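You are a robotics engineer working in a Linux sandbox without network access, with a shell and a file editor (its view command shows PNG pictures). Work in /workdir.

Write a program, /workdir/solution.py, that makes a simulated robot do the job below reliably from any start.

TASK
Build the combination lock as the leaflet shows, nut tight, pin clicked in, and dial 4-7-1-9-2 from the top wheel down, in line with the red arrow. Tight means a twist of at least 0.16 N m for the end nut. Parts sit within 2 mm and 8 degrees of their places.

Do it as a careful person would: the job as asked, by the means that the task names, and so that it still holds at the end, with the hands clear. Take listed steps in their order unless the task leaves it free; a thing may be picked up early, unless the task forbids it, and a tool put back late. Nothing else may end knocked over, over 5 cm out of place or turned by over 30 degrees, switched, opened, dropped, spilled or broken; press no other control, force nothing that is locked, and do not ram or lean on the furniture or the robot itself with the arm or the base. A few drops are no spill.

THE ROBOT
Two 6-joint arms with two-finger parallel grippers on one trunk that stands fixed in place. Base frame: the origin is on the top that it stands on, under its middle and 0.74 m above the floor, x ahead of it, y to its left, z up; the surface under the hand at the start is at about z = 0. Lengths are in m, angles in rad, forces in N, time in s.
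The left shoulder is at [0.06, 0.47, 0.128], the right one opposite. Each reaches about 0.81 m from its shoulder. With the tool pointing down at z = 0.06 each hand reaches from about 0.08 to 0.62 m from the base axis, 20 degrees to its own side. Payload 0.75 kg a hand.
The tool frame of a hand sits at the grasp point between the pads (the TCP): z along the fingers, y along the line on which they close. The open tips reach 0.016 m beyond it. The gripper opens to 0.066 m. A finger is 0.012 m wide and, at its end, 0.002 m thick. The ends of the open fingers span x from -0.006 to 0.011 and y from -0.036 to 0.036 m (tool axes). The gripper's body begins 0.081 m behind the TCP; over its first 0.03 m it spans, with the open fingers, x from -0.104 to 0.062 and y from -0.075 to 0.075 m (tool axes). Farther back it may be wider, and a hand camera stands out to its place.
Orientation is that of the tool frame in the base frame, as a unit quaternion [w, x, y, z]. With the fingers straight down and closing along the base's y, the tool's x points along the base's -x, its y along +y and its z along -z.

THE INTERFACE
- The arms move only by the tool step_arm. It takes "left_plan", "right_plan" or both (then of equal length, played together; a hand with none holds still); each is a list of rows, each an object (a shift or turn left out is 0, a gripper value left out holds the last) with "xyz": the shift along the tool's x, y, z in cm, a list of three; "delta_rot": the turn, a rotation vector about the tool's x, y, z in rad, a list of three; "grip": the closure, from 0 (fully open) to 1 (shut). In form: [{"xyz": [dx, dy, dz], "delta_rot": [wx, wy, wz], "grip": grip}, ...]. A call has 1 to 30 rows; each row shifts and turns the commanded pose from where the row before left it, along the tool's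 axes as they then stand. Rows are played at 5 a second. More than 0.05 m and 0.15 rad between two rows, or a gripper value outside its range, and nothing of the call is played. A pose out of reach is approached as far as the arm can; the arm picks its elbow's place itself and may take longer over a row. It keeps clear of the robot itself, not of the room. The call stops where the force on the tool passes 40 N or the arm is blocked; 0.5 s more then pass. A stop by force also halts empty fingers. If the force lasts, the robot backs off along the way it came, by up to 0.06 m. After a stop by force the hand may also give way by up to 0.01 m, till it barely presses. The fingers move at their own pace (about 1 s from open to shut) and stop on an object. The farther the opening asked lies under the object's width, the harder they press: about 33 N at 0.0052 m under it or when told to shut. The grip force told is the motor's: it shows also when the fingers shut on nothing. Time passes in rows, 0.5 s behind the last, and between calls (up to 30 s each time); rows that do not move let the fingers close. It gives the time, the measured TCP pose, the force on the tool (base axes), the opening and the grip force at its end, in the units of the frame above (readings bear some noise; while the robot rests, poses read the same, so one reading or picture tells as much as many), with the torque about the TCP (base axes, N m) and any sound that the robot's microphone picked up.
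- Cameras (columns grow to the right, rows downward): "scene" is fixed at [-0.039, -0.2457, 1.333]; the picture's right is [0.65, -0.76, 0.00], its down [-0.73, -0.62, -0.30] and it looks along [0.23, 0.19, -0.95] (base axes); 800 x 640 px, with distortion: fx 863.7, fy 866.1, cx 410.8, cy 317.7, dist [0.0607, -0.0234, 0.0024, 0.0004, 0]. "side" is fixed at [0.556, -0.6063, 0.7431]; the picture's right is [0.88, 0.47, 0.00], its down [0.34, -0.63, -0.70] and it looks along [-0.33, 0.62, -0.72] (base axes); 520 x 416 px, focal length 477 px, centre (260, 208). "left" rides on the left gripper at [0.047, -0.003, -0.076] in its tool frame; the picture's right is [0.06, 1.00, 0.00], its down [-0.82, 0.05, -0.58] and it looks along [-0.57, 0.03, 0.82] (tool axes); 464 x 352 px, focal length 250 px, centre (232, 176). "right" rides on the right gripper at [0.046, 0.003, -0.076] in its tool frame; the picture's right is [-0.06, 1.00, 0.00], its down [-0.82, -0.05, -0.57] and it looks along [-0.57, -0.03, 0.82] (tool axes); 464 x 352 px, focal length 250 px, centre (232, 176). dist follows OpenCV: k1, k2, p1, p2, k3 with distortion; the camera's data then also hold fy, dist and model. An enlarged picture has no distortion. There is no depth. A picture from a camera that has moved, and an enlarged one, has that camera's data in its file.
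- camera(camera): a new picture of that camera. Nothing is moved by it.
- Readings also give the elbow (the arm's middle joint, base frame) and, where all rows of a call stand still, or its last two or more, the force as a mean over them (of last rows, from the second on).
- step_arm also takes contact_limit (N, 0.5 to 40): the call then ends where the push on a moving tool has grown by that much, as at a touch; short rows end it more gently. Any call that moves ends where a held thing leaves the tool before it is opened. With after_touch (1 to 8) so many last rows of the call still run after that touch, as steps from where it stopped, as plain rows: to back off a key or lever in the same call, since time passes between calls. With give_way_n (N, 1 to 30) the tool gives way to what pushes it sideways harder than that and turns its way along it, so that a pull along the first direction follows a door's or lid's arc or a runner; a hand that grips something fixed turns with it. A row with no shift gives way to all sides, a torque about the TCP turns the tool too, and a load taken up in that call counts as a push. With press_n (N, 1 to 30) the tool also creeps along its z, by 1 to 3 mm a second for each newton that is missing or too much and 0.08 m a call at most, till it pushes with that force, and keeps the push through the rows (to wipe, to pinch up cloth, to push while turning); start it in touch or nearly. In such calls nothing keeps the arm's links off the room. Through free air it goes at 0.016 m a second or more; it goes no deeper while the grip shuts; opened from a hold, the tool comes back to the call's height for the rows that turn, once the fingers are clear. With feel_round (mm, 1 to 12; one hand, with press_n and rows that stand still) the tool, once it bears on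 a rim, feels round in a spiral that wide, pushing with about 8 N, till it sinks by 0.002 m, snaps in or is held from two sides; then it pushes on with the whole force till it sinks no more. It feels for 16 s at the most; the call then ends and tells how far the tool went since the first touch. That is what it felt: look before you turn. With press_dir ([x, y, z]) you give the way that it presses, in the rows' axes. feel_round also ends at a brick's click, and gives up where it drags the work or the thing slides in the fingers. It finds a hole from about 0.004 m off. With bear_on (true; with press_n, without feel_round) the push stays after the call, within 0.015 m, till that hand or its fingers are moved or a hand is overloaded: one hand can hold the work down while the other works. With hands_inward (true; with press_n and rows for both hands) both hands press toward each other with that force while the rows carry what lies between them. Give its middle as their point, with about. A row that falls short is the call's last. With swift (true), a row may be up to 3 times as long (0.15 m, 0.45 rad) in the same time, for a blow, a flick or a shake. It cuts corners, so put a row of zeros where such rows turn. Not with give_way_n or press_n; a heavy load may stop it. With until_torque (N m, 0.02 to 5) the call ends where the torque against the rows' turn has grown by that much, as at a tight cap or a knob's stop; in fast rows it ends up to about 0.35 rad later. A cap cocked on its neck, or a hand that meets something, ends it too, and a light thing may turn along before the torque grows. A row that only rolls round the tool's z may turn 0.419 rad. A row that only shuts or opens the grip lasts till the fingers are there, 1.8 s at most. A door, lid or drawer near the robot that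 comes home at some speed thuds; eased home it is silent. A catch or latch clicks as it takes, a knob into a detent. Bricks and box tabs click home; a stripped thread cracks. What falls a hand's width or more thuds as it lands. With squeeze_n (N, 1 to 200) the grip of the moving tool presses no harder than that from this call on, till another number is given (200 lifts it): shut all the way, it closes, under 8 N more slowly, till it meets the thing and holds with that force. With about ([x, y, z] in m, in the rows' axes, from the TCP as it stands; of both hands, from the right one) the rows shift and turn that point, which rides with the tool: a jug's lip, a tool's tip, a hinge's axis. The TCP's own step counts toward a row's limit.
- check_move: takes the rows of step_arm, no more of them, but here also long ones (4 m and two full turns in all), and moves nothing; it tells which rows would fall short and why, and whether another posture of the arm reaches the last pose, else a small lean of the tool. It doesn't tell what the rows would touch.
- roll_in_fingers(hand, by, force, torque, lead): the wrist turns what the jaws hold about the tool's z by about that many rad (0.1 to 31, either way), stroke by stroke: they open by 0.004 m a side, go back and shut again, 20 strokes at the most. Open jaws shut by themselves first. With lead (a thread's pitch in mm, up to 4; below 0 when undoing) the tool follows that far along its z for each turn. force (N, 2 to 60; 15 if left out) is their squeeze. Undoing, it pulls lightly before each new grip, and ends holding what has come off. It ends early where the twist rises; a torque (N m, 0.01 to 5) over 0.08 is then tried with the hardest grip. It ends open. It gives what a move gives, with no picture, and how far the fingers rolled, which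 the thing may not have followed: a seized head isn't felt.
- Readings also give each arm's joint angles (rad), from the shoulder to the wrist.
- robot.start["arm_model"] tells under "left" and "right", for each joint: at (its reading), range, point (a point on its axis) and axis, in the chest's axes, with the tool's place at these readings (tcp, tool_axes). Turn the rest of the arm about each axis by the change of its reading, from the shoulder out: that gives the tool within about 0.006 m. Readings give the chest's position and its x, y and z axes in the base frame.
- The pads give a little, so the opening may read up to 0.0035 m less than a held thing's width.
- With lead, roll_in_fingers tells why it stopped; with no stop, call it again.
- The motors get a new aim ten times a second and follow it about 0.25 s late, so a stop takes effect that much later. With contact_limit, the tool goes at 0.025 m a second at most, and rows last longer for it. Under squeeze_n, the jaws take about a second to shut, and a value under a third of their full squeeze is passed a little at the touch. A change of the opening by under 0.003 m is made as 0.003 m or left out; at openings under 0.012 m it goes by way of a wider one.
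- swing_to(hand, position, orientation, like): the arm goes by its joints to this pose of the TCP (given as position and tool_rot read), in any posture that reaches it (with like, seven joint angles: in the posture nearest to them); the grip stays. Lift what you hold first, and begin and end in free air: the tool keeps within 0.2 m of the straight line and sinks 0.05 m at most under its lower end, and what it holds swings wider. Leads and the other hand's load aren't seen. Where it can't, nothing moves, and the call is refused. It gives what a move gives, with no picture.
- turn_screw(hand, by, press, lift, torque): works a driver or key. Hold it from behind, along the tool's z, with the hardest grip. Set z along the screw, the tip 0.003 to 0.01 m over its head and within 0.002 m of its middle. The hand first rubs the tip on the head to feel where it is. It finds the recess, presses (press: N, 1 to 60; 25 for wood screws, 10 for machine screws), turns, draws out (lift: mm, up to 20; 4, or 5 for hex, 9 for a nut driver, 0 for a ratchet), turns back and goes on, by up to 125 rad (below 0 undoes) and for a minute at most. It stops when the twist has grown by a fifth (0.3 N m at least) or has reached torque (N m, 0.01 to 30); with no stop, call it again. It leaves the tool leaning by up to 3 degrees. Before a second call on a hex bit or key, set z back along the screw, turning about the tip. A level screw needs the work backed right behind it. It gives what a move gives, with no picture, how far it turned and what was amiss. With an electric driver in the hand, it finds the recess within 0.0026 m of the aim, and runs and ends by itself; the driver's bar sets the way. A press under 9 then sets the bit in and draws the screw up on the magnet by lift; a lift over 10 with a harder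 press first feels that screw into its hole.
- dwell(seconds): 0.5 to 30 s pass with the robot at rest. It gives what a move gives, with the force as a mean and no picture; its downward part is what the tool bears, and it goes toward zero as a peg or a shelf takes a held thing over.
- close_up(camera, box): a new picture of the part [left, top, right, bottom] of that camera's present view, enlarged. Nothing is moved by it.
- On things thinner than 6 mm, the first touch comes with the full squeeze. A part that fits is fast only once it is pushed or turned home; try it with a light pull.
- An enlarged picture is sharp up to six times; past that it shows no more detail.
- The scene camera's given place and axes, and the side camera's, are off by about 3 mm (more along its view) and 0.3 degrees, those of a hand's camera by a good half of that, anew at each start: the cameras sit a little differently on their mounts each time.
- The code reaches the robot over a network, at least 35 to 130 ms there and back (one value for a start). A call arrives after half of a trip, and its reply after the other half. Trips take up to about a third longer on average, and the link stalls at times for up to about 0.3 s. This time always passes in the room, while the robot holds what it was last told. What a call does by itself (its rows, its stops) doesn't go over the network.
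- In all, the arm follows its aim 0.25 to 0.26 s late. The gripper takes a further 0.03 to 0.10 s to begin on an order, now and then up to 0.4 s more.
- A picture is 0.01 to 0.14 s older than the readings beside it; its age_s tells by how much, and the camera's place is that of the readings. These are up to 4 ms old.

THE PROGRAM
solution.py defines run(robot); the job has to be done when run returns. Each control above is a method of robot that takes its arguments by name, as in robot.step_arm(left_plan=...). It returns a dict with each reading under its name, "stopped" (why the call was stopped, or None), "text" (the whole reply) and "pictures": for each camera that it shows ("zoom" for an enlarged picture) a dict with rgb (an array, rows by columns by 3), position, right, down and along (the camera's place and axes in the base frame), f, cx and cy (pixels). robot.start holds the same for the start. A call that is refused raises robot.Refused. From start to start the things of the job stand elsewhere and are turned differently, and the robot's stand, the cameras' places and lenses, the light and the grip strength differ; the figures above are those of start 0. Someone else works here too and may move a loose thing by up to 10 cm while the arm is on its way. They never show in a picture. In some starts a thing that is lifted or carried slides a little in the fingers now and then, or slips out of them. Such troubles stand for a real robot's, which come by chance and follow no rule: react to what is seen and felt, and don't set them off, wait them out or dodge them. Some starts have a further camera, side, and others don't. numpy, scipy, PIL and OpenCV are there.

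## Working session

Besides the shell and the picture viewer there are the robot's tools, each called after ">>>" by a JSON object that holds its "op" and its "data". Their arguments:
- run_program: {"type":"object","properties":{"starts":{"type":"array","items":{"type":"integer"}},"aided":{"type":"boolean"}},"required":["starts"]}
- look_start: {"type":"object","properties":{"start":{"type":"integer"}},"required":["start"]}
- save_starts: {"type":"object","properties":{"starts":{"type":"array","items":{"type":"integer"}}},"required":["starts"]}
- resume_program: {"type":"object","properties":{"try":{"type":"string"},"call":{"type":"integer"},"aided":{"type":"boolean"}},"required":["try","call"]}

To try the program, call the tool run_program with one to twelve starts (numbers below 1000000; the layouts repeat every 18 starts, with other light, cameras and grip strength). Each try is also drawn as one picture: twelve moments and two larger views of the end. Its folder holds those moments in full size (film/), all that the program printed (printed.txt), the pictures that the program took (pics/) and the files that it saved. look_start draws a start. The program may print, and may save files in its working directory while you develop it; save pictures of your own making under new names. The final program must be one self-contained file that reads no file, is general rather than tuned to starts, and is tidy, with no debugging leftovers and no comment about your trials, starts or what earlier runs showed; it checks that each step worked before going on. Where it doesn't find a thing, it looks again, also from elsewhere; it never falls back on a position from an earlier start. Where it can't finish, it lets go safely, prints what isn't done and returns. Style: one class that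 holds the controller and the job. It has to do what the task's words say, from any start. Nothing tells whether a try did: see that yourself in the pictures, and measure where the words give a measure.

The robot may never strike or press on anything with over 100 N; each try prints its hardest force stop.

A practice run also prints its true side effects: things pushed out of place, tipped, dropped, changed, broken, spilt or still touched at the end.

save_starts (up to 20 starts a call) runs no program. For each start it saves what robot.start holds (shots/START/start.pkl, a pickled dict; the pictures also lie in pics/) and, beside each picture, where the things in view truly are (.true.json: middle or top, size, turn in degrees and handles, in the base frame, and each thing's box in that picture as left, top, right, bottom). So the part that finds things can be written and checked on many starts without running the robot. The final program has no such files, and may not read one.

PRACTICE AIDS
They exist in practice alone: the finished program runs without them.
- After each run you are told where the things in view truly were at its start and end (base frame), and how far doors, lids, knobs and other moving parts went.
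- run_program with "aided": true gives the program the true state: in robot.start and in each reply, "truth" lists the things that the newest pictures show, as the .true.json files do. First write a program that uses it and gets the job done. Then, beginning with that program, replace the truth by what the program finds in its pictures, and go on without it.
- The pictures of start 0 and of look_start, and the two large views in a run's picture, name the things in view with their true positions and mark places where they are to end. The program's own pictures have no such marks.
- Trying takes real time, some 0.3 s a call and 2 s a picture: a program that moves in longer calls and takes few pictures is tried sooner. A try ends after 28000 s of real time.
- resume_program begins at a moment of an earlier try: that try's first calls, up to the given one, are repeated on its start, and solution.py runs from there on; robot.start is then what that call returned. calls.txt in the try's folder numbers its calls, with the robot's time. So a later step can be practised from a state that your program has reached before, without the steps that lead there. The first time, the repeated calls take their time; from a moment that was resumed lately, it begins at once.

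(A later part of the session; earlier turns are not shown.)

>>> {"op": "run_program", "data": {"starts": [300,301,302,303,304,305,306,307,308,309,310,311]}}

```text
start 300: the program ran to its end; ended at 759 s after 718 calls; force stops 0; side effects: none; picture: runs/033_start300/film.png
truly, at the start (base frame, m): wheel hub middle [0.304, 0.007, 0.006], turned -142.0 degrees; number wheel middle [0.133, 0.034, 0.004], turned 138.0 degrees; wheel hub middle [0.085, -0.078, 0.006], turned 78.0 degrees; number wheel middle [0.291, -0.273, 0.004], turned 95.0 degrees; wheel hub middle [0.352, 0.065, 0.006], turned -123.0 degrees; number wheel middle [0.129, -0.25, 0.004], turned -28.0 degrees; wheel hub middle [0.241, 0.0, 0.006], turned 25.0 degrees; number wheel middle [0.31, -0.475, 0.004], turned 42.0 degrees; wheel hub middle [0.43, 0.145, 0.006], turned -173.0 degrees; number wheel middle [0.105, -0.168, 0.004], turned -95.0 degrees; thrust collar middle [0.167, -0.041, 0.004], turned -62.0 degrees; end nut middle [0.151, 0.132, 0.005], turned 47.0 degrees; locking pin middle [0.309, -0.375, 0.044], turned -88.0 degrees; pin stand middle [0.309, -0.375, 0.017], turned -88.0 degrees; combination lock leaflet middle [0.492, -0.132, 0.133], turned -91.0 degrees; combination lock body middle [0.218, -0.13, 0.063], turned -90.0 degrees
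truly, at the end (base frame, m): wheel hub middle [0.22, -0.13, 0.058], turned -91.0 degrees; number wheel middle [0.219, -0.13, 0.081], turned 20.0 degrees; wheel hub middle [0.219, -0.13, 0.047], turned 89.0 degrees; number wheel middle [0.22, -0.129, 0.048], turned -158.0 degrees; wheel hub middle [0.22, -0.13, 0.08], turned -94.0 degrees; number wheel middle [0.22, -0.13, 0.092], turned 123.0 degrees; wheel hub middle [0.22, -0.13, 0.069], turned 87.0 degrees; number wheel middle [0.22, -0.13, 0.059], turned -53.0 degrees; wheel hub middle [0.22, -0.13, 0.091], turned 89.0 degrees; number wheel middle [0.22, -0.129, 0.07], turned -122.0 degrees; thrust collar middle [0.22, -0.13, 0.101], turned -91.0 degrees; end nut middle [0.22, -0.13, 0.11], turned 39.0 degrees; locking pin middle [0.22, -0.13, 0.105], turned -57.0 degrees; pin stand middle [0.308, -0.376, 0.017], turned -88.0 degrees

start 301: the program ran to its end; ended at 879 s after 835 calls; force stops 0; side effects: none; picture: runs/033_start301/film.png
truly, at the start (base frame, m): wheel hub middle [0.099, 0.204, 0.006], turned -149.0 degrees; number wheel middle [0.206, -0.221, 0.004], turned -56.0 degrees; wheel hub middle [0.352, 0.27, 0.006], turned -65.0 degrees; number wheel middle [0.255, 0.007, 0.004], turned 95.0 degrees; wheel hub middle [0.173, 0.055, 0.006], turned 15.0 degrees; number wheel middle [0.368, -0.351, 0.004], turned 16.0 degrees; wheel hub middle [0.263, -0.062, 0.006], turned 57.0 degrees; number wheel middle [0.197, -0.078, 0.004], turned 26.0 degrees; wheel hub middle [0.115, 0.007, 0.006], turned 49.0 degrees; number wheel middle [0.307, -0.176, 0.004], turned 51.0 degrees; thrust collar middle [0.441, -0.042, 0.004], turned -140.0 degrees; end nut middle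 [0.334, 0.026, 0.005], turned -151.0 degrees; locking pin middle [0.433, -0.148, 0.044], turned -65.0 degrees; combination lock body middle [0.318, -0.08, 0.063], turned -90.0 degrees; pin stand middle [0.433, -0.148, 0.017], turned -65.0 degrees; combination lock leaflet middle [0.593, -0.001, 0.133], turned -90.0 degrees
truly, at the end (base frame, m): wheel hub middle [0.32, -0.08, 0.091], turned -88.0 degrees; number wheel middle [0.32, -0.08, 0.048], turned -160.0 degrees; wheel hub middle [0.319, -0.08, 0.08], turned -93.0 degrees; number wheel middle [0.32, -0.08, 0.081], turned 17.0 degrees; wheel hub middle [0.32, -0.08, 0.047], turned -94.0 degrees; number wheel middle [0.32, -0.08, 0.07], turned -126.0 degrees; wheel hub middle [0.319, -0.08, 0.069], turned 87.0 degrees; number wheel middle [0.319, -0.08, 0.059], turned -52.0 degrees; wheel hub middle [0.32, -0.08, 0.058], turned 86.0 degrees; number wheel middle [0.319, -0.08, 0.092], turned 124.0 degrees; thrust collar middle [0.32, -0.08, 0.101], turned -136.0 degrees; end nut middle [0.32, -0.08, 0.11], turned -163.0 degrees; locking pin middle [0.32, -0.08, 0.105], turned -59.0 degrees

start 302: the program ran to its end; ended at 910 s after 844 calls; force stops 0; side effects: none; picture: runs/033_start302/film.png
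truly, at the start (base frame, m): wheel hub middle [0.364, -0.142, 0.006], turned -64.0 degrees; number wheel middle [0.368, 0.08, 0.004], turned 107.0 degrees; wheel hub middle [0.472, 0.214, 0.006], turned 36.0 degrees; number wheel middle [0.261, -0.272, 0.004], turned -155.0 degrees; wheel hub middle [0.22, 0.298, 0.006], turned -75.0 degrees; number wheel middle [0.435, -0.331, 0.004], turned 118.0 degrees; wheel hub middle [0.302, 0.225, 0.006], turned 59.0 degrees; number wheel middle [0.122, -0.023, 0.004], turned 115.0 degrees; wheel hub middle [0.421, -0.085, 0.006], turned -76.0 degrees; number wheel middle [0.2, -0.102, 0.004], turned -22.0 degrees; thrust collar middle [0.172, 0.044, 0.004], turned -45.0 degrees; end nut middle [0.277, 0.113, 0.005], turned -147.0 degrees; locking pin middle [0.42, -0.253, 0.044], turned -99.0 degrees; combination lock body middle [0.318, -0.03, 0.063], turned -90.0 degrees; pin stand middle [0.42, -0.253, 0.017], turned -99.0 degrees; combination lock leaflet middle [0.594, -0.047, 0.133], turned -91.0 degrees
truly, at the end (base frame, m): wheel hub middle [0.32, -0.03, 0.058], turned -93.0 degrees; number wheel middle [0.32, -0.03, 0.092], turned 125.0 degrees; wheel hub middle [0.32, -0.03, 0.091], turned 93.0 degrees; number wheel middle [0.32, -0.03, 0.07], turned -130.0 degrees; wheel hub middle [0.32, -0.03, 0.069], turned -92.0 degrees; number wheel middle [0.32, -0.03, 0.081], turned 18.0 degrees; wheel hub middle [0.32, -0.03, 0.08], turned 88.0 degrees; number wheel middle [0.319, -0.03, 0.059], turned -51.0 degrees; wheel hub middle [0.32, -0.03, 0.047], turned -93.0 degrees; number wheel middle [0.319, -0.03, 0.048], turned -159.0 degrees; thrust collar middle [0.32, -0.03, 0.101], turned -69.0 degrees;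 end nut middle [0.32, -0.03, 0.11], turned -165.0 degrees; locking pin middle [0.32, -0.03, 0.105], turned -77.0 degrees; pin stand middle [0.418, -0.253, 0.017], turned -99.0 degrees

start 303: the program ran to its end; ended at 929 s after 884 calls; force stops 0; side effects: none; picture: runs/033_start303/film.png
truly, at the start (base frame, m): wheel hub middle [0.313, 0.365, 0.006], turned 79.0 degrees; number wheel middle [0.275, -0.191, 0.004], turned 136.0 degrees; wheel hub middle [0.464, 0.198, 0.006], turned 60.0 degrees; number wheel middle [0.017, -0.232, 0.004], turned -4.0 degrees; wheel hub middle [0.258, 0.183, 0.006], turned 43.0 degrees; number wheel middle [0.216, -0.333, 0.004], turned 125.0 degrees; wheel hub middle [0.184, 0.38, 0.006], turned -112.0 degrees; number wheel middle [0.325, -0.005, 0.004], turned -128.0 degrees; wheel hub middle [0.132, 0.219, 0.006], turned 161.0 degrees; number wheel middle [0.161, -0.11, 0.004], turned -15.0 degrees; thrust collar middle [0.32, 0.105, 0.004], turned 104.0 degrees; end nut middle [0.175, 0.296, 0.005], turned 90.0 degrees; locking pin middle [0.326, -0.096, 0.044], turned -93.0 degrees; combination lock body middle [0.218, 0.02, 0.063], turned -90.0 degrees; pin stand middle [0.326, -0.096, 0.017], turned -93.0 degrees; combination lock leaflet middle [0.483, -0.058, 0.133], turned -90.0 degrees
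truly, at the end (base frame, m): wheel hub middle [0.22, 0.02, 0.058], turned 87.0 degrees; number wheel middle [0.219, 0.02, 0.092], turned 125.0 degrees; wheel hub middle [0.219, 0.02, 0.091], turned 90.0 degrees; number wheel middle [0.22, 0.02, 0.059], turned -51.0 degrees; wheel hub middle [0.22, 0.02, 0.08], turned 88.0 degrees; number wheel middle [0.22, 0.02, 0.081], turned 20.0 degrees; number wheel middle [0.22, 0.02, 0.048], turned -158.0 degrees; wheel hub middle [0.22, 0.02, 0.069], turned 88.0 degrees; number wheel middle [0.22, 0.02, 0.07], turned -127.0 degrees; thrust collar middle [0.219, 0.02, 0.101], turned 112.0 degrees; end nut middle [0.22, 0.02, 0.11], turned 97.0 degrees; locking pin middle [0.22, 0.02, 0.105], turned -93.0 degrees

start 304: the program ran to its end; ended at 881 s after 868 calls; force stops 0; side effects: none; picture: runs/033_start304/film.png
truly, at the start (base frame, m): wheel hub middle [0.262, 0.233, 0.006], turned -128.0 degrees; number wheel middle [0.176, -0.37, 0.004], turned -62.0 degrees; wheel hub middle [0.398, 0.083, 0.006], turned 39.0 degrees; number wheel middle [0.175, -0.113, 0.004], turned -154.0 degrees; wheel hub middle [0.135, -0.017, 0.006], turned 35.0 degrees; number wheel middle [0.182, -0.222, 0.004], turned 52.0 degrees; wheel hub middle [0.335, 0.31, 0.006], turned -122.0 degrees; number wheel middle [0.299, -0.197, 0.004], turned 55.0 degrees; wheel hub middle [0.374, -0.174, 0.006], turned 40.0 degrees; number wheel middle [0.317, 0.026, 0.004], turned 59.0 degrees; thrust collar middle [0.208, -0.032, 0.004], turned -21.0 degrees; end nut middle [0.328, 0.184, 0.005], turned -63.0 degrees; locking pin middle [0.314, -0.31, 0.044], turned -107.0 degrees; combination lock body middle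 [0.318, -0.08, 0.063], turned -90.0 degrees; pin stand middle [0.314, -0.31, 0.017], turned -107.0 degrees; combination lock leaflet middle [0.571, -0.084, 0.133], turned -90.0 degrees
truly, at the end (base frame, m): wheel hub middle [0.319, -0.08, 0.069], turned -92.0 degrees; number wheel middle [0.32, -0.08, 0.059], turned -53.0 degrees; wheel hub middle [0.319, -0.08, 0.08], turned 88.0 degrees; number wheel middle [0.319, -0.08, 0.07], turned -125.0 degrees; wheel hub middle [0.32, -0.08, 0.058], turned 85.0 degrees; number wheel middle [0.32, -0.08, 0.081], turned 18.0 degrees; wheel hub middle [0.319, -0.08, 0.091], turned -92.0 degrees; number wheel middle [0.32, -0.08, 0.048], turned -161.0 degrees; wheel hub middle [0.32, -0.08, 0.047], turned 85.0 degrees; number wheel middle [0.319, -0.08, 0.092], turned 123.0 degrees; thrust collar middle [0.32, -0.08, 0.101], turned -47.0 degrees; end nut middle [0.32, -0.08, 0.11], turned -99.0 degrees; locking pin middle [0.32, -0.08, 0.105], turned -86.0 degrees; pin stand middle [0.311, -0.311, 0.017], turned -108.0 degrees

start 305: the program ran to its end; ended at 1017 s after 1139 calls; force stops 0; side effects: none; picture: runs/033_start305/film.png
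truly, at the start (base frame, m): wheel hub middle [0.147, 0.347, 0.006], turned 48.0 degrees; number wheel middle [0.138, 0.008, 0.004], turned -137.0 degrees; wheel hub middle [0.334, 0.216, 0.006], turned 115.0 degrees; number wheel middle [0.281, -0.251, 0.004], turned 141.0 degrees; wheel hub middle [0.157, 0.214, 0.006], turned -128.0 degrees; number wheel middle [0.412, -0.022, 0.004], turned -42.0 degrees; wheel hub middle [0.212, 0.155, 0.006], turned 8.0 degrees; number wheel middle [0.394, -0.091, 0.004], turned 150.0 degrees; wheel hub middle [0.21, 0.338, 0.006], turned -168.0 degrees; number wheel middle [0.237, 0.091, 0.004], turned 164.0 degrees; thrust collar middle [0.348, 0.35, 0.004], turned -123.0 degrees; end nut middle [0.417, 0.205, 0.005], turned -108.0 degrees; locking pin middle [0.307, -0.077, 0.044], turned -114.0 degrees; pin stand middle [0.307, -0.077, 0.017], turned -114.0 degrees; combination lock body middle [0.318, 0.12, 0.063], turned -90.0 degrees; combination lock leaflet middle [0.572, 0.052, 0.133], turned -91.0 degrees
truly, at the end (base frame, m): wheel hub middle [0.319, 0.12, 0.091], turned -89.0 degrees; number wheel middle [0.319, 0.12, 0.048], turned -163.0 degrees; wheel hub middle [0.319, 0.12, 0.069], turned 90.0 degrees; number wheel middle [0.319, 0.12, 0.081], turned 18.0 degrees; wheel hub middle [0.319, 0.12, 0.047], turned -93.0 degrees; number wheel middle [0.319, 0.12, 0.07], turned -122.0 degrees; wheel hub middle [0.319, 0.12, 0.058], turned 87.0 degrees; number wheel middle [0.319, 0.12, 0.092], turned 125.0 degrees; wheel hub middle [0.319, 0.12, 0.08], turned -90.0 degrees; number wheel middle [0.319, 0.12, 0.059], turned -51.0 degrees; thrust collar middle [0.319, 0.12, 0.101], turned -137.0 degrees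; end nut middle [0.319, 0.12, 0.11], turned -100.0 degrees; locking pin middle [0.319, 0.12, 0.105], turned -93.0 degrees

start 306: the program ran to its end; ended at 941 s after 923 calls; force stops 0; side effects: none; picture: runs/033_start306/film.png
truly, at the start (base frame, m): wheel hub middle [0.322, 0.243, 0.006], turned -57.0 degrees; number wheel middle [0.407, 0.086, 0.004], turned -135.0 degrees; wheel hub middle [0.395, 0.234, 0.006], turned 40.0 degrees; number wheel middle [0.293, 0.079, 0.004], turned -29.0 degrees; wheel hub middle [0.278, 0.351, 0.006], turned 167.0 degrees; number wheel middle [0.358, -0.168, 0.004], turned 96.0 degrees; wheel hub middle [0.509, -0.063, 0.006], turned 76.0 degrees; number wheel middle [0.259, -0.339, 0.004], turned -116.0 degrees; wheel hub middle [0.294, -0.036, 0.006], turned -96.0 degrees; number wheel middle [0.286, -0.255, 0.004], turned -62.0 degrees; thrust collar middle [0.479, 0.088, 0.004], turned 59.0 degrees; end nut middle [0.323, 0.162, 0.005], turned 141.0 degrees; locking pin middle [0.403, -0.274, 0.044], turned -86.0 degrees; combination lock body middle [0.368, -0.03, 0.063], turned -90.0 degrees; pin stand middle [0.403, -0.274, 0.017], turned -86.0 degrees; combination lock leaflet middle [0.649, -0.01, 0.133], turned -89.0 degrees
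truly, at the end (base frame, m): wheel hub middle [0.369, -0.03, 0.069], turned -90.0 degrees; number wheel middle [0.369, -0.03, 0.092], turned 123.0 degrees; wheel hub middle [0.369, -0.03, 0.091], turned 93.0 degrees; number wheel middle [0.369, -0.03, 0.081], turned 18.0 degrees; wheel hub middle [0.369, -0.03, 0.08], turned 90.0 degrees; number wheel middle [0.369, -0.029, 0.07], turned -124.0 degrees; wheel hub middle [0.369, -0.03, 0.058], turned 90.0 degrees; number wheel middle [0.369, -0.03, 0.059], turned -53.0 degrees; wheel hub middle [0.369, -0.03, 0.047], turned -90.0 degrees; number wheel middle [0.37, -0.029, 0.048], turned -161.0 degrees; thrust collar middle [0.369, -0.03, 0.101], turned 53.0 degrees; end nut middle [0.369, -0.03, 0.11], turned -20.0 degrees; locking pin middle [0.369, -0.03, 0.105], turned -77.0 degrees; pin stand middle [0.401, -0.274, 0.017], turned -86.0 degrees

start 307: the program ran to its end; ended at 765 s after 756 calls; force stops 0; side effects: none; picture: runs/033_start307/film.png
truly, at the start (base frame, m): wheel hub middle [0.194, 0.034, 0.006], turned -9.0 degrees; number wheel middle [0.146, 0.095, 0.004], turned 43.0 degrees; wheel hub middle [0.503, 0.388, 0.006], turned 142.0 degrees; number wheel middle [0.237, 0.119, 0.004], turned 125.0 degrees; wheel hub middle [0.44, 0.122, 0.006], turned 160.0 degrees; number wheel middle [0.436, 0.026, 0.004], turned -63.0 degrees; wheel hub middle [0.356, 0.018, 0.006], turned -70.0 degrees; number wheel middle [0.249, -0.162, 0.004], turned 12.0 degrees; wheel hub middle [0.278, 0.506, 0.006], turned 160.0 degrees; number wheel middle [0.256, -0.037, 0.004], turned -51.0 degrees; thrust collar middle [0.235, 0.179, 0.004], turned 7.0 degrees; end nut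 middle [0.239, 0.372, 0.005], turned 124.0 degrees; locking pin middle [0.36, -0.088, 0.044], turned -79.0 degrees; pin stand middle [0.36, -0.088, 0.017], turned -79.0 degrees; combination lock body middle [0.317, 0.12, 0.063], turned -90.0 degrees; combination lock leaflet middle [0.587, 0.068, 0.133], turned -93.0 degrees
truly, at the end (base frame, m): wheel hub middle [0.319, 0.12, 0.091], turned 93.0 degrees; number wheel middle [0.319, 0.12, 0.059], turned -52.0 degrees; wheel hub middle [0.319, 0.12, 0.058], turned 86.0 degrees; number wheel middle [0.319, 0.12, 0.07], turned -127.0 degrees; wheel hub middle [0.319, 0.12, 0.08], turned 89.0 degrees; number wheel middle [0.319, 0.12, 0.081], turned 17.0 degrees; wheel hub middle [0.319, 0.12, 0.069], turned -91.0 degrees; number wheel middle [0.32, 0.119, 0.092], turned 123.0 degrees; wheel hub middle [0.319, 0.12, 0.047], turned 86.0 degrees; number wheel middle [0.319, 0.12, 0.048], turned -160.0 degrees; thrust collar middle [0.319, 0.12, 0.101], turned 45.0 degrees; end nut middle [0.319, 0.12, 0.11], turned 105.0 degrees; locking pin middle [0.319, 0.12, 0.105], turned -63.0 degrees

start 308: the program ran to its end; ended at 959 s after 843 calls; force stops 0; side effects: none; picture: runs/033_start308/film.png
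truly, at the start (base frame, m): wheel hub middle [0.34, 0.255, 0.006], turned 135.0 degrees; number wheel middle [0.076, -0.019, 0.004], turned 88.0 degrees; wheel hub middle [0.217, 0.322, 0.006], turned -115.0 degrees; number wheel middle [0.234, -0.134, 0.004], turned 169.0 degrees; wheel hub middle [0.106, 0.062, 0.006], turned -58.0 degrees; number wheel middle [0.289, -0.313, 0.004], turned 42.0 degrees; wheel hub middle [0.249, 0.164, 0.006], turned 172.0 degrees; number wheel middle [0.147, -0.253, 0.004], turned -117.0 degrees; wheel hub middle [0.335, 0.175, 0.006], turned -23.0 degrees; number wheel middle [0.328, 0.013, 0.004], turned 14.0 degrees; thrust collar middle [-0.02, 0.283, 0.004], turned -121.0 degrees; end nut middle [0.017, 0.145, 0.005], turned -21.0 degrees; locking pin middle [0.229, -0.235, 0.044], turned -96.0 degrees; pin stand middle [0.229, -0.235, 0.017], turned -96.0 degrees; combination lock body middle [0.218, 0.02, 0.063], turned -90.0 degrees; combination lock leaflet middle [0.488, 0.038, 0.133], turned -89.0 degrees
truly, at the end (base frame, m): wheel hub middle [0.22, 0.02, 0.047], turned 86.0 degrees; number wheel middle [0.22, 0.019, 0.092], turned 125.0 degrees; number wheel middle [0.22, 0.02, 0.059], turned -51.0 degrees; wheel hub middle [0.22, 0.02, 0.08], turned -90.0 degrees; number wheel middle [0.22, 0.02, 0.07], turned -123.0 degrees; wheel hub middle [0.22, 0.02, 0.091], turned 92.0 degrees; number wheel middle [0.22, 0.02, 0.081], turned 22.0 degrees; wheel hub middle [0.22, 0.02, 0.069], turned -90.0 degrees; number wheel middle [0.22, 0.02, 0.048], turned -159.0 degrees; thrust collar middle [0.219, 0.02, 0.101], turned -70.0 degrees; end nut middle [0.22, 0.02, 0.11], turned 34.0 degrees; locking pin middle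 [0.22, 0.02, 0.105], turned -100.0 degrees; pin stand middle [0.228, -0.236, 0.017], turned -97.0 degrees

start 309: the program ran to its end; ended at 847 s after 831 calls; force stops 0; side effects: none; picture: runs/033_start309/film.png
truly, at the start (base frame, m): wheel hub middle [0.399, 0.168, 0.006], turned 69.0 degrees; number wheel middle [0.273, -0.544, 0.004], turned -40.0 degrees; wheel hub middle [0.379, 0.018, 0.006], turned -96.0 degrees; number wheel middle [0.403, -0.456, 0.004], turned -36.0 degrees; wheel hub middle [0.253, -0.013, 0.006], turned -84.0 degrees; number wheel middle [0.331, -0.468, 0.004], turned -56.0 degrees; wheel hub middle [0.406, 0.073, 0.006], turned -74.0 degrees; number wheel middle [0.417, -0.042, 0.004], turned 140.0 degrees; wheel hub middle [0.515, 0.129, 0.006], turned -107.0 degrees; number wheel middle [0.415, -0.219, 0.004], turned 36.0 degrees; thrust collar middle [0.246, -0.139, 0.004], turned 8.0 degrees; end nut middle [0.342, 0.086, 0.005], turned -44.0 degrees; locking pin middle [0.381, -0.346, 0.044], turned -77.0 degrees; combination lock body middle [0.318, -0.13, 0.063], turned -90.0 degrees; pin stand middle [0.381, -0.346, 0.017], turned -77.0 degrees; combination lock leaflet middle [0.574, -0.145, 0.133], turned -88.0 degrees
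truly, at the end (base frame, m): wheel hub middle [0.32, -0.13, 0.08], turned 88.0 degrees; number wheel middle [0.32, -0.13, 0.048], turned -160.0 degrees; wheel hub middle [0.319, -0.13, 0.058], turned -90.0 degrees; number wheel middle [0.319, -0.13, 0.07], turned -123.0 degrees; wheel hub middle [0.319, -0.13, 0.047], turned -90.0 degrees; number wheel middle [0.319, -0.13, 0.059], turned -54.0 degrees; wheel hub middle [0.319, -0.13, 0.069], turned -90.0 degrees; number wheel middle [0.32, -0.13, 0.092], turned 126.0 degrees; wheel hub middle [0.32, -0.13, 0.091], turned -89.0 degrees; number wheel middle [0.32, -0.129, 0.081], turned 22.0 degrees; thrust collar middle [0.32, -0.13, 0.101], turned -84.0 degrees; end nut middle [0.32, -0.13, 0.11], turned -85.0 degrees; locking pin middle [0.32, -0.13, 0.105], turned -64.0 degrees; pin stand middle [0.379, -0.346, 0.017], turned -77.0 degrees

start 310: the program ran to its end; ended at 915 s after 830 calls; force stops 0; side effects: none; picture: runs/033_start310/film.png
truly, at the start (base frame, m): wheel hub middle [0.403, 0.111, 0.006], turned -137.0 degrees; number wheel middle [0.152, -0.312, 0.004], turned -2.0 degrees; wheel hub middle [0.175, 0.171, 0.006], turned -12.0 degrees; number wheel middle [0.16, -0.076, 0.004], turned -41.0 degrees; wheel hub middle [0.163, -0.01, 0.006], turned 149.0 degrees; number wheel middle [0.311, -0.312, 0.004], turned 5.0 degrees; wheel hub middle [0.232, 0.01, 0.006], turned -111.0 degrees; number wheel middle [0.341, -0.126, 0.004], turned 61.0 degrees; wheel hub middle [0.38, -0.033, 0.006], turned -100.0 degrees; number wheel middle [0.273, -0.447, 0.004], turned -103.0 degrees; thrust collar middle [0.332, 0.021, 0.004], turned -18.0 degrees; end nut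 middle [0.2, 0.101, 0.005], turned 166.0 degrees; locking pin middle [0.245, -0.182, 0.044], turned -95.0 degrees; pin stand middle [0.245, -0.182, 0.017], turned -95.0 degrees; combination lock body middle [0.268, -0.08, 0.063], turned -90.0 degrees; combination lock leaflet middle [0.553, -0.098, 0.133], turned -90.0 degrees
truly, at the end (base frame, m): wheel hub middle [0.269, -0.08, 0.08], turned -93.0 degrees; number wheel middle [0.27, -0.08, 0.048], turned -160.0 degrees; wheel hub middle [0.269, -0.08, 0.091], turned -90.0 degrees; number wheel middle [0.269, -0.08, 0.081], turned 19.0 degrees; wheel hub middle [0.269, -0.08, 0.047], turned 87.0 degrees; number wheel middle [0.27, -0.079, 0.059], turned -54.0 degrees; wheel hub middle [0.269, -0.08, 0.058], turned -93.0 degrees; number wheel middle [0.269, -0.08, 0.092], turned 127.0 degrees; wheel hub middle [0.269, -0.08, 0.069], turned -93.0 degrees; number wheel middle [0.269, -0.08, 0.07], turned -125.0 degrees; thrust collar middle [0.269, -0.08, 0.101], turned -29.0 degrees; end nut middle [0.269, -0.08, 0.11], turned 132.0 degrees; locking pin middle [0.269, -0.08, 0.105], turned -104.0 degrees; pin stand middle [0.243, -0.184, 0.017], turned -95.0 degrees

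start 311: the program ran to its end; ended at 858 s after 769 calls; force stops 0; side effects: none; picture: runs/033_start311/film.png
truly, at the start (base frame, m): wheel hub middle [0.074, 0.26, 0.006], turned 26.0 degrees; number wheel middle [0.178, -0.103, 0.004], turned 30.0 degrees; wheel hub middle [0.225, 0.351, 0.006], turned 28.0 degrees; number wheel middle [0.255, -0.251, 0.004], turned 156.0 degrees; wheel hub middle [-0.03, 0.319, 0.006], turned 15.0 degrees; number wheel middle [-0.068, -0.287, 0.004], turned -5.0 degrees; wheel hub middle [0.279, 0.339, 0.006], turned 92.0 degrees; number wheel middle [0.104, -0.143, 0.004], turned 168.0 degrees; wheel hub middle [0.079, 0.144, 0.006], turned 88.0 degrees; number wheel middle [0.208, 0.05, 0.004], turned 12.0 degrees; thrust collar middle [0.205, 0.123, 0.004], turned 120.0 degrees; end nut middle [-0.085, 0.07, 0.005], turned -99.0 degrees; locking pin middle [0.128, -0.239, 0.044], turned -123.0 degrees; combination lock leaflet middle [0.39, 0.051, 0.133], turned -89.0 degrees; combination lock body middle [0.118, 0.02, 0.063], turned -90.0 degrees; pin stand middle [0.128, -0.239, 0.017], turned -123.0 degrees
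truly, at the end (base frame, m): number wheel middle [0.119, 0.02, 0.059], turned -53.0 degrees; wheel hub middle [0.12, 0.02, 0.091], turned -94.0 degrees; number wheel middle [0.12, 0.02, 0.048], turned -159.0 degrees; number wheel middle [0.12, 0.021, 0.092], turned 126.0 degrees; number wheel middle [0.12, 0.02, 0.07], turned -125.0 degrees; number wheel middle [0.12, 0.02, 0.081], turned 16.0 degrees; thrust collar middle [0.12, 0.02, 0.101], turned 131.0 degrees; end nut middle [0.12, 0.02, 0.11], turned 87.0 degrees; locking pin middle [0.12, 0.02, 0.105], turned -123.0 degrees; pin stand middle [0.128, -0.24, 0.017], turned -123.0 degrees
```

View /workdir/runs/033_start305/film.png

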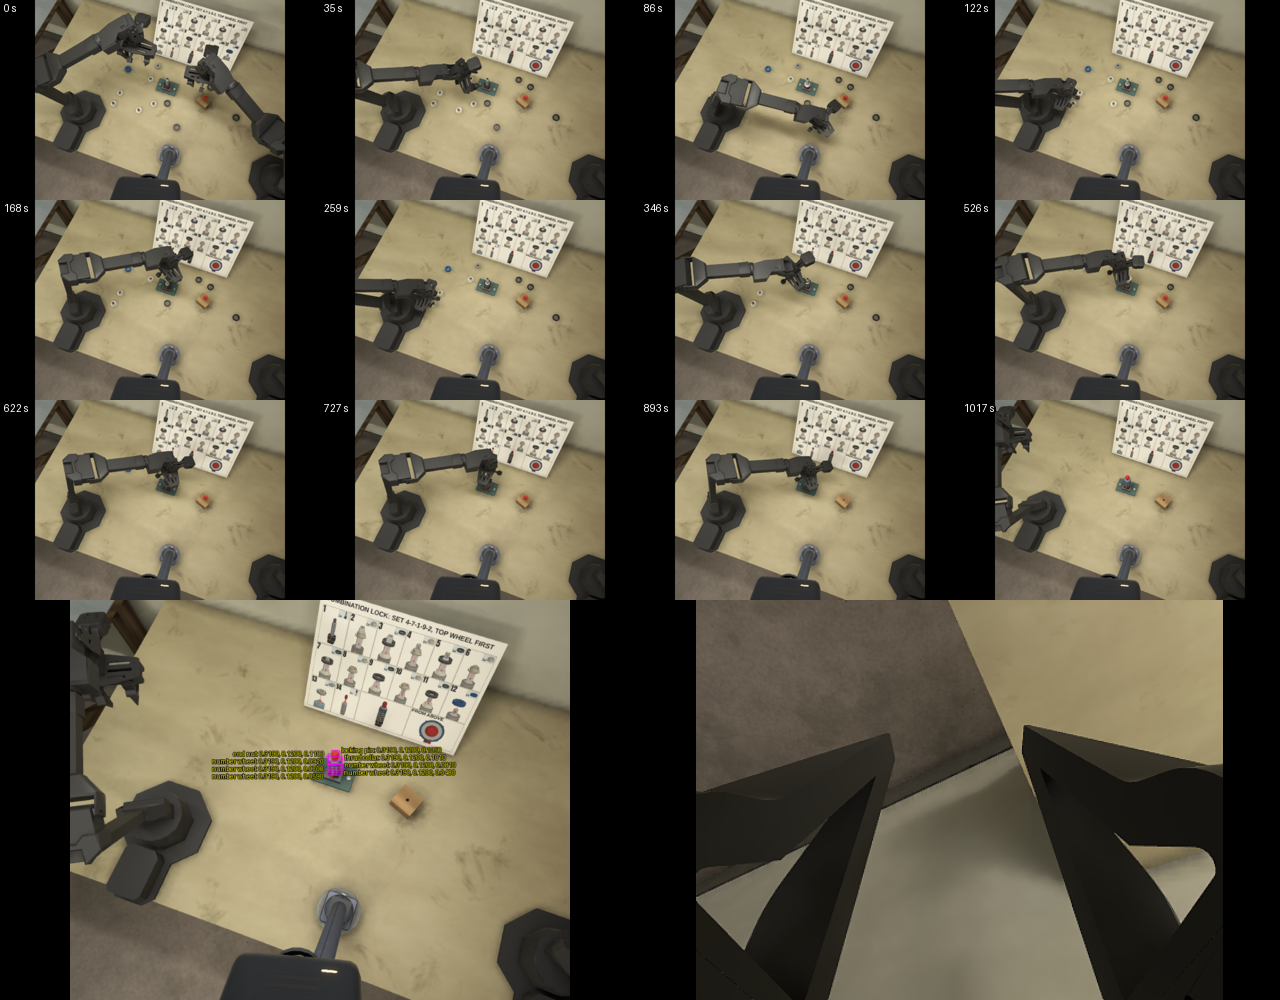

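```bash
cd /workdir && cat dev_common.py t9.py t9_run.py x5.py sum.sh ed.py; cat e22.py e23.py e24.py
```

```text
# ================================================================ development only
import pickle, time, sys, os, traceback
np.set_printoptions(precision=2, suppress=True, linewidth=220)
LOG = open("log.txt", "w")
U6 = np.array([1e3] * 3 + [57.3] * 3)
DEPTH = [0]
NOW = Record(t=0, calls=0, truth=[], t0=time.time(), n=0, reply=None)
def log(*a):
    print("%6.1f c%03d" % (NOW.t, NOW.calls), " " * DEPTH[0], *a, file=LOG, flush=True)
class Spy:
    def __init__(s, robot):
        s.robot = robot; s.start = robot.start; s.Refused = robot.Refused
        NOW.truth = robot.start.get("truth", [])
    def __getattr__(s, name):
        f = getattr(s.robot, name)
        def call(**kw):
            r = f(**kw); NOW.calls += 1; NOW.t = r.get("time", NOW.t)
            if r.get("truth"): NOW.truth = r["truth"]
            if name not in ("close_up", "camera", "check_move"):
                NOW.reply = r
                odd = {k: v for k, v in r.items() if v is not None and not any(k.startswith(p) for p in ("left_", "right_", "chest", "time", "text", "pictures", "truth", "stops so far")) and "joints allow" not in k}
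                if odd: log("   !!", name, odd)
            if name == "check_move" and "every row" not in r["text"]: log("   check_move:", r["text"][:200])
            return r
        return call
def draw(view, items, scale=1.5):
    im = (255 * (view.rgb[..., ::-1] / 255.) ** 0.65).astype(np.uint8); im = cv2.resize(im, None, fx=scale, fy=scale, interpolation=cv2.INTER_CUBIC)
    m = cv2.resize(view.free, im.shape[1::-1], interpolation=0); im[(m == 0) & (cv2.dilate(m, np.ones((3, 3))) > 0)] = (255, 128, 0)
    for k, (shape, frame) in enumerate(items):
        for p in outline(view, shape, frame)[1]:
            cv2.circle(im, tuple(np.round(np.clip(((p + .5) * scale - .5) * 16, -1e6, 1e6)).astype(int).tolist()), 16, [(0, 0, 255), (0, 255, 0), (255, 0, 255)][k % 3], -1, cv2.LINE_AA, 4)
    return im
_fit = fit_shape
FITS = []; KEEP = False; NOW.kind = None
def fit_shape(views, shape, start, *a, **k):
    f = _fit(views, shape, start, *a, **k)
    FITS.append((views[0], shape, f)); del FITS[:-8]
    return f
def snap(tag):
    if not FITS: return
    v, s, f = FITS[-1]; NOW.n += 1
    cv2.imwrite("d%03d_c%03d_%s.jpg" % (NOW.n, NOW.calls, tag), draw(v, [(s, f.frame)]))
    if KEEP: pickle.dump((v.rgb, v.frame, v.focal, v.centre, np.packbits(v.free), f.frame, getattr(v, "tool", None), getattr(s, "tag", None), NOW.kind), open("d%03d_%s.pkl" % (NOW.n, tag), "wb"))
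    return "sup " + " ".join("%.2f/%d" % (x[2].support, x[2].count) for x in FITS if x[0] is v) + " d%03d" % NOW.n
def short(x):
    if isinstance(x, np.ndarray) and x.shape == (4, 4): return "[%.1f %.1f %.1f]" % tuple(x[:3, 3] * 1e3)
    if isinstance(x, Record): return getattr(x, "name", None) or getattr(x, "kind", None) or ("cost %.2f" % x.cost if hasattr(x, "cost") else "rec")
    if isinstance(x, (float, np.floating)): return "%.4f" % x
    return str(x)[:60]
def trace(name, after=None, quiet=False):
    f = getattr(LockBuilder, name, None)
    if f is None: return
    def g(self, *a, **k):
        if not quiet: log(name, *[short(x) for x in a], *["%s=%s" % (n, short(x)) for n, x in k.items()])
        DEPTH[0] += 1; NOW.kind = self.count
        try: r = f(self, *a, **k)
        finally: DEPTH[0] -= 1
        extra = after(self, r, *a, **k) if after else ""
        if quiet or r is not None or extra: log(name, "->", short(r), extra)
        return r
    setattr(LockBuilder, name, g)
def _steer(self, r, arm, goal, *a, **k):
    t = self.tool(arm); m = self.miss(arm, goal)
    return "z %.1f miss %s sag %s F %s gap %.1f" % (t[2, 3] * 1e3, (m * U6).round(1), (arm.sag * 1e3).round().astype(int), arm.force, arm.gap)
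trace("steer", _steer, True); trace("travel", _steer, True)
trace("grip", lambda s, r, arm, o: "gap %.1f z %.1f" % (arm.gap, s.tool(arm)[2, 3] * 1e3), True)
def _res(s, arm): return "res %s" % (s.explain(arm, arm.sightings[-1])[0] * U6).round(2) if arm.sightings else ""
trace("sight_lock", lambda s, r, arm, v, *a, **k: "%s %s %s" % (snap("lock"), _res(s, arm), "" if r is None else "local %s" % (offset(r, arm.lock) * U6).round(2)), True)
trace("sight_part", lambda s, r, arm, p: "%s %s %s yaw %.1f" % (snap("part"), _res(s, arm), short(p.frame), np.degrees(yaw_of(p.frame))), True)
trace("sight_fingers", lambda s, r, arm: "%s %s" % (snap("fingers"), arm.errors[12:] * 1e3), True)
trace("sight_held", lambda s, r, arm, *a: "%s held %s gap %.1f" % (snap("held"), (offset(arm.held.frame @ pose(axes=DOWN), np.eye(4))[:3] * 1e3).round(2), arm.gap) + " axis %s yaw %.1f" % (np.degrees(arm.held.frame[:2, 2]).round(1), np.degrees(np.arctan2(arm.held.frame[1, 0], arm.held.frame[0, 0]))), True)
trace("best_grasp", lambda s, r, *a: "" if r is None else "%s %s lean %.2f" % (r.arm.name, short(r.part.frame), np.arccos(-r.tool[2, 2])), True); trace("free_spot", None, True)
for _n in ("pick", "thread_on", "learn_lock", "lower", "settle", "let_go", "pass_rim", "fetch", "lay_down", "park"): trace(_n)
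KINDS = {"wheel hub": "hub", "number wheel": "wheel", "thrust collar": "collar", "end nut": "nut", "locking pin": "pin"}
def truth_survey(job):
    things = {(t["name"], tuple(t["centre"])): t for t in job.robot.start["truth"] if "combination" in t["name"]}
    for cam in ("scene", "side"):
        try: r = job.robot.camera(camera=cam)
        except Exception: continue
        for t in r["truth"]: things[t["name"], tuple(t["centre"])] = t
    job.loose = []; pickle.dump(list(things.values()), open("truth%03d.pkl" % NOW.calls, "wb"))
    for t in things.values():
        c, yaw = np.array(t["centre"]), np.radians(t["yaw"] + 90)
        if t["name"] == "combination lock body" and job.lock is None: job.lock = upright([c[0] + 0.0017, c[1], 0], yaw)
    for t in things.values():
        c, yaw = np.array(t["centre"]), np.radians(t["yaw"] + 90)
        if t["name"] == "pin stand": job.stand = upright([c[0], c[1], 0], yaw)
        elif "leaflet" in t["name"]: job.leaflet = upright([c[0], c[1], 0], yaw) @ pose([-0.0965, 0, 0])
        elif t["name"] in KINDS and np.linalg.norm(c[:2] - job.lock[:2, 3]) > 0.01:
            job.loose.append(Record(kind=KINDS[t["name"]], frame=upright([c[0], c[1], t["foot_top_z"][0]], yaw), surveyed=True))
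def near_lock(job):
    for t in NOW.truth:
        if np.linalg.norm(np.array(t["centre"][:2]) - job.lock[:2, 3]) < 0.04:
            log("   TRUE", t["name"], t["centre"], t["yaw"], t["tilt"], t["foot_top_z"])

def save_state(job):
    state = {k: v for k, v in job.__dict__.items() if k != "robot"}
    pickle.dump(state, open("state_%02d_c%d.pkl" % (job.count, NOW.calls), "wb")); log("STATE saved", job.count, NOW.calls)
def load_state(robot, path):
    job = LockBuilder.__new__(LockBuilder); job.__dict__.update(pickle.load(open(path, "rb"))); job.robot = Spy(robot)
    NOW.calls = int(path.split("_c")[-1][:-4])
    return job
def save_tiles(job):
    for name in ("scene", "side"):
        if name in job.robot.start["pictures"]:
            h, w = np.asarray(job.robot.start["pictures"][name]["rgb"]).shape[:2]
            tiles = [job.robot.camera(camera=name)["pictures"][name]]
            for i in range(4 if name == "scene" else 0):
                for j in range(4):
                    tiles.append(job.robot.close_up(camera=name, box=[round(i * w * 2 / 9), round(j * h * 2 / 9), round(i * w * 2 / 9 + w / 3), round(j * h * 2 / 9 + h / 3)])["pictures"]["zoom"])
            pickle.dump((tiles, [(a.chain, a.joints) for a in job.arms]), open("tiles_%s.pkl" % name, "wb"))
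def show(job, arm, tag, z=.105, extent=.04):
    v = job.look(arm, carry(arm.lock, [0, 0, z]), extent); NOW.n += 1
    cv2.imwrite("d%03d_c%03d_%s.jpg" % (NOW.n, NOW.calls, tag), draw(v, [(lock_shape(job.count), arm.lock)])); tops()
    pickle.dump((v.rgb, v.frame, v.focal, v.centre, np.packbits(v.free), arm.lock, v.tool, None, job.count), open("d%03d_%s.pkl" % (NOW.n, tag), "wb"))
    pickle.dump(NOW.truth, open("d%03d_%s.truth" % (NOW.n, tag), "wb"))
    return v
def tops():
    log("   TRUE", *["%s %s %s %s;" % (t["name"][-4:], t["centre"], t["yaw"], t["tilt"]) for t in NOW.truth if t["name"] in ("end nut", "combination lock body", "locking pin")])
LEADS = []
_play = LockBuilder.play
def play(self, arm, frames, *a, **k):
    ok = _play(self, arm, frames, *a, **k)
    if ok:
        q = inverse(arm.chain, arm.aim @ invert(invert(forward(arm.chain, arm.joints)[0]) @ arm.read), arm.joints)
        if q is not None: LEADS.append(np.r_[arm.joints, q - arm.joints, forward(arm.chain, arm.joints)[1].T @ np.r_[arm.force, NOW.reply[arm.name + "_wrist_torque"]]])
        if len(LEADS) % 10 == 0: np.save("leads.npy", LEADS)
    return ok
LockBuilder.play = play
def _true(job):
    return " ".join("%s@%.0f/%s" % (t["name"].split()[-1], t["foot_top_z"][0] * 1e3, t["yaw"]) for t in sorted(NOW.truth, key=lambda t: t["centre"][2])
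                    if t["name"] in KINDS and np.linalg.norm(np.array(t["centre"][:2]) - job.lock[:2, 3]) < 0.03)
def _stock(job, r):
    for k, t in enumerate(NOW.tiles[-1:]): cv2.imwrite("survey_c%03d.jpg" % NOW.calls, t.rgb[..., ::-1])
    return "lock %s leaflet %s %s" % (short(job.lock), short(job.leaflet), " ".join("%s%s" % (p.kind, short(p.frame)) for p in job.loose))
NOW.tiles = []
def _tiles(job, r, camera, n):
    NOW.tiles = [r[0]]
    if NOW.calls > 60: pickle.dump([(v.rgb, v.frame, v.focal, v.centre, v.dist) for v in [r[0]] + r[1]], open("tiles_c%03d_%s.pkl" % (NOW.calls, camera), "wb"))
    return camera
trace("tiles", _tiles, True)
trace("roll", lambda s, r, arm, a, *x, **k: "%.2f twist %.3f torque %.3f F %s gap %.1f %s" % (a, s.twist(arm), arm.torque, arm.force, arm.gap, short(s.tool(arm))), True)
trace("sight_mounted", lambda s, r, arm: "%s TRUE %s" % (snap("seat"), _true(s)))
trace("read_wheels", lambda s, r, *a: "NEED %s %s" % (None if r is None else np.degrees(r).round(), snap("dial")))
trace("survey", _stock); trace("roll_room", None, True)
trace("add_part", lambda s, r: (save_state(s), "DONE %d %s real %.0f" % (s.count, STACK[s.count], time.time() - NOW.t0))[1])
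for _n in ("mount", "enter", "retake", "run_nut", "ease_round", "runs_free", "tighten", "screw_on", "push_in", "turn_wheel", "empty_hands", "surround", "dial", "press_home", "hover"): trace(_n)
def run(robot):
    job = LockBuilder(Spy(robot))
    try: job.work()
    except Exception: log(traceback.format_exc()); print(traceback.format_exc())
    log("real time", time.time() - NOW.t0)
# development only: the fingers are opened during some carries, to test the recovery
RNG = Record(g=None); NOW.inject = False; DONE = set(); SHARE = 0.45; WHICH = ("hub", "wheel", "collar", "nut")
_play2 = LockBuilder.play
def play2(self, arm, frames, opening=None, **o):
    if NOW.inject and self.holds(arm) and len(frames) > 4:
        NOW.inject = False
        k = int(RNG.g.integers(1, min(len(frames), 28) - 1))
        log("INJECT", arm.held.kind, "row", k, "of", len(frames))
        frames = frames[:k + 2]
        rows = plan_rows(arm.aim, frames); rows[k]["grip"] = 1 - (arm.gap + 14) / 66
        self.note(arm, self.robot.step_arm(**{arm.name + "_plan": rows}))
        arm.aim = frames[-1]; arm.parked = None
        self.note(arm, self.robot.step_arm(**{arm.name + "_plan": [{"grip": 1}]}))
        log("INJECT at", short(self.tool(arm)))
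        return False
    return _play2(self, arm, frames, opening, **o)
LockBuilder.play = play2
_enter = LockBuilder.enter
def enter2(self, arm, depth):
    if self.count not in DONE and STACK[self.count] in WHICH:
        DONE.add(self.count); NOW.inject = RNG.g.random() < SHARE
    return _enter(self, arm, depth)
LockBuilder.enter = enter2
_survey = LockBuilder.survey
def survey2(self):
    try: _survey(self)
    finally:
        things = self.robot.camera(camera="scene").get("truth", [])
        log("ODD", *["%s %s tilt %s z %s;" % (t["name"], t["centre"], t["tilt"], t["foot_top_z"]) for t in things if t["name"] in KINDS
                     and np.linalg.norm(np.array(t["centre"][:2]) - self.lock[:2, 3]) > 0.008 and (t["tilt"] > 5 or t["foot_top_z"][0] > 0.007)])
LockBuilder.survey = survey2
_add = LockBuilder.add_part
def add2(job):
    global WHICH, SHARE
    if STACK[job.count] == "pin":
        WHICH, SHARE = ("pin",), 1
        arm = job.fetch("pin"); job.enter(arm, 9); job.let_go(arm, 0.0)
        for a in job.arms: job.park(a)
        save_state(job); save_tiles(job)
        log("PIN", [t for t in job.robot.camera(camera="scene")["truth"] if "pin" in t["name"]])
        raise RuntimeError("end of test")
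    _add(job)
LockBuilder.add_part = add2
def run(robot):
    RNG.g = np.random.default_rng(int(abs(robot.start["left_position"][0]) * 1e4 + abs(robot.start["left_contact_force"][0]) * 10))
    job = LockBuilder(Spy(robot))
    try: job.work()
    except Exception: log(traceback.format_exc()); print(traceback.format_exc()[-300:])
#!/bin/bash
# sum.sh NNN: the short story of each try of a run
for s in runs/$1_start*; do
  echo "== $s: $(cat $s/printed.txt | tr '\n' ' ' | cut -c1-300)"
  grep -E "!!|empty_hands$|tighten ->|push_in ->|NEED|runs_free -> False|retake" $s/log.txt | grep -vE "NEED \[ *-?[0-9]+\.\]" | sed -E "s/read_wheels.*NEED/NEED/; s/ sup .*//; s/, 'stopped in.*//; s/ +/ /g; s/; the commanded.*//; s/step_arm//" | cut -c1-130 | tr '\n' ';' | sed -E 's/; ?[0-9.]+ c[0-9]+ NEED/ /g'; echo
done
def edit(p, pairs):
    s=open(p).read()
    for a,b in pairs:
        assert s.count(a)==1,(s.count(a),a)
        s=s.replace(a,b)
    open(p,'w').write(s)
import glob, json, os, sys, pickle
exec("".join(open(f).read() for f in sorted(glob.glob('src/*.py'))))
def load(png):
    d=json.load(open(png[:-4]+'.json')); d['rgb']=cv2.imread(png)[...,::-1].copy(); return make_view(d)
def surveys(run):
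    fs=sorted(glob.glob('runs/%s/pics/*.png'%run), key=lambda f:int(os.path.basename(f).split('_')[0])); out=[]
    for i,f in enumerate(fs):
        for cam,n in (('scene',16),('side',9)):
            if f.endswith('_%s.png'%cam) and not os.path.basename(f).startswith('000') and len(fs[i+1:i+1+n])==n:
                p=json.load(open(f[:-4]+'.json'))['position']
                if all('zoom' in g and json.load(open(g[:-4]+'.json'))['position']==p for g in fs[i+1:i+1+n]): out.append((cam,f,fs[i+1:i+1+n]))
    return out
if __name__=='__main__':
    for r in ('032_start200','032_start202','032_start204','032_start205','032_start206'):
        print(r,len(glob.glob('runs/%s/pics/*.png'%r)),[(c,os.path.basename(f)[:4]) for c,f,_ in surveys(r)])
from e22 import *
CASES=[('032_start200','977',(0.217,-0.178,0.009),'pin'),('032_start202','646',(0.262,-0.135,0.01),'hub'),('032_start204','403',(0.351,-0.141,0.017),'wheel'),
('032_start205','206',(0.236,0.154,0.007),'hub'),('032_start205','919',(0.238,0.137,0.006),'hub'),('032_start206','220',(0.226,-0.107,0.01),'hub')]
if __name__=='__main__':
    cols=[]
    for run,n,p,kind in CASES:
        S=surveys(run); a=[load(f) for f in S[0][2]]; b=[load(f) for f in [s for s in S if os.path.basename(s[1]).startswith(n)][0][2]]
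        k=min(range(16),key=lambda k:abs(project(a[k],p)/a[k].size-.5).max())
        A,B=crop(a[k],np.array(p),0.06),crop(b[k],np.array(p),0.06)
        d=np.linalg.norm(A.tone-B.tone,axis=2); print(run,np.percentile(d,[50,80,99]),A.rgb.shape)
        cols.append(np.vstack([cv2.resize(x,(260,260),interpolation=cv2.INTER_CUBIC) for x in (A.rgb,B.rgb,np.dstack([np.clip(d*50,0,255).astype(np.uint8)]*3))]))
    cv2.imwrite('v/m.png',np.hstack(cols)[...,::-1])
from e23 import *
import time, multiprocessing as mp, e22
def one(c):
    run,n,p,kind=c
    S=surveys(run); a=[load(f) for f in S[0][2]]; b=[load(f) for f in [s for s in S if os.path.basename(s[1]).startswith(n)][0][2]]
    out=[]; f0=e22.fit_stray
    def fs(view,kind,spot,reach):
        r=f0(view,kind,spot,reach); f=max(r,key=lambda f:f.support); out.append((f.support,f.count,np.linalg.norm(spot[:2]-p[:2])*1e3,np.degrees(np.arccos(f.frame[2,2])),view,f,spot)); return r
    e22.fit_stray=fs; t=time.time(); r=find_stray(b,a,kind,lambda s:abs(s[1])<0.39); e22.fit_stray=f0
    out.sort(key=lambda o:-o[0])
    ims=[]
    for o in (out*3)[:3]:
        v=crop(o[4],o[6],0.05); im=cv2.resize(v.rgb,(260,260),interpolation=cv2.INTER_CUBIC)
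        for q in outline(v,PARTS[kind].shape,o[5].frame)[1]: cv2.circle(im,tuple(((q+.5)*260/v.size).astype(int).tolist()),0,(0,255,0),-1)
        ims.append(im)
    return '%s %s n=%d %.0fs '%(run,kind,len(out),time.time()-t)+' '.join('%.2f/%d d%.0f t%.0f;'%o[:4] for o in out[:5]),np.vstack(ims)
if __name__=='__main__':
    with mp.Pool(2) as P: R=P.map(one,CASES)
    print('\n'.join(r[0] for r in R)); cv2.imwrite('v/m.png',np.hstack([r[1] for r in R])[...,::-1])
```

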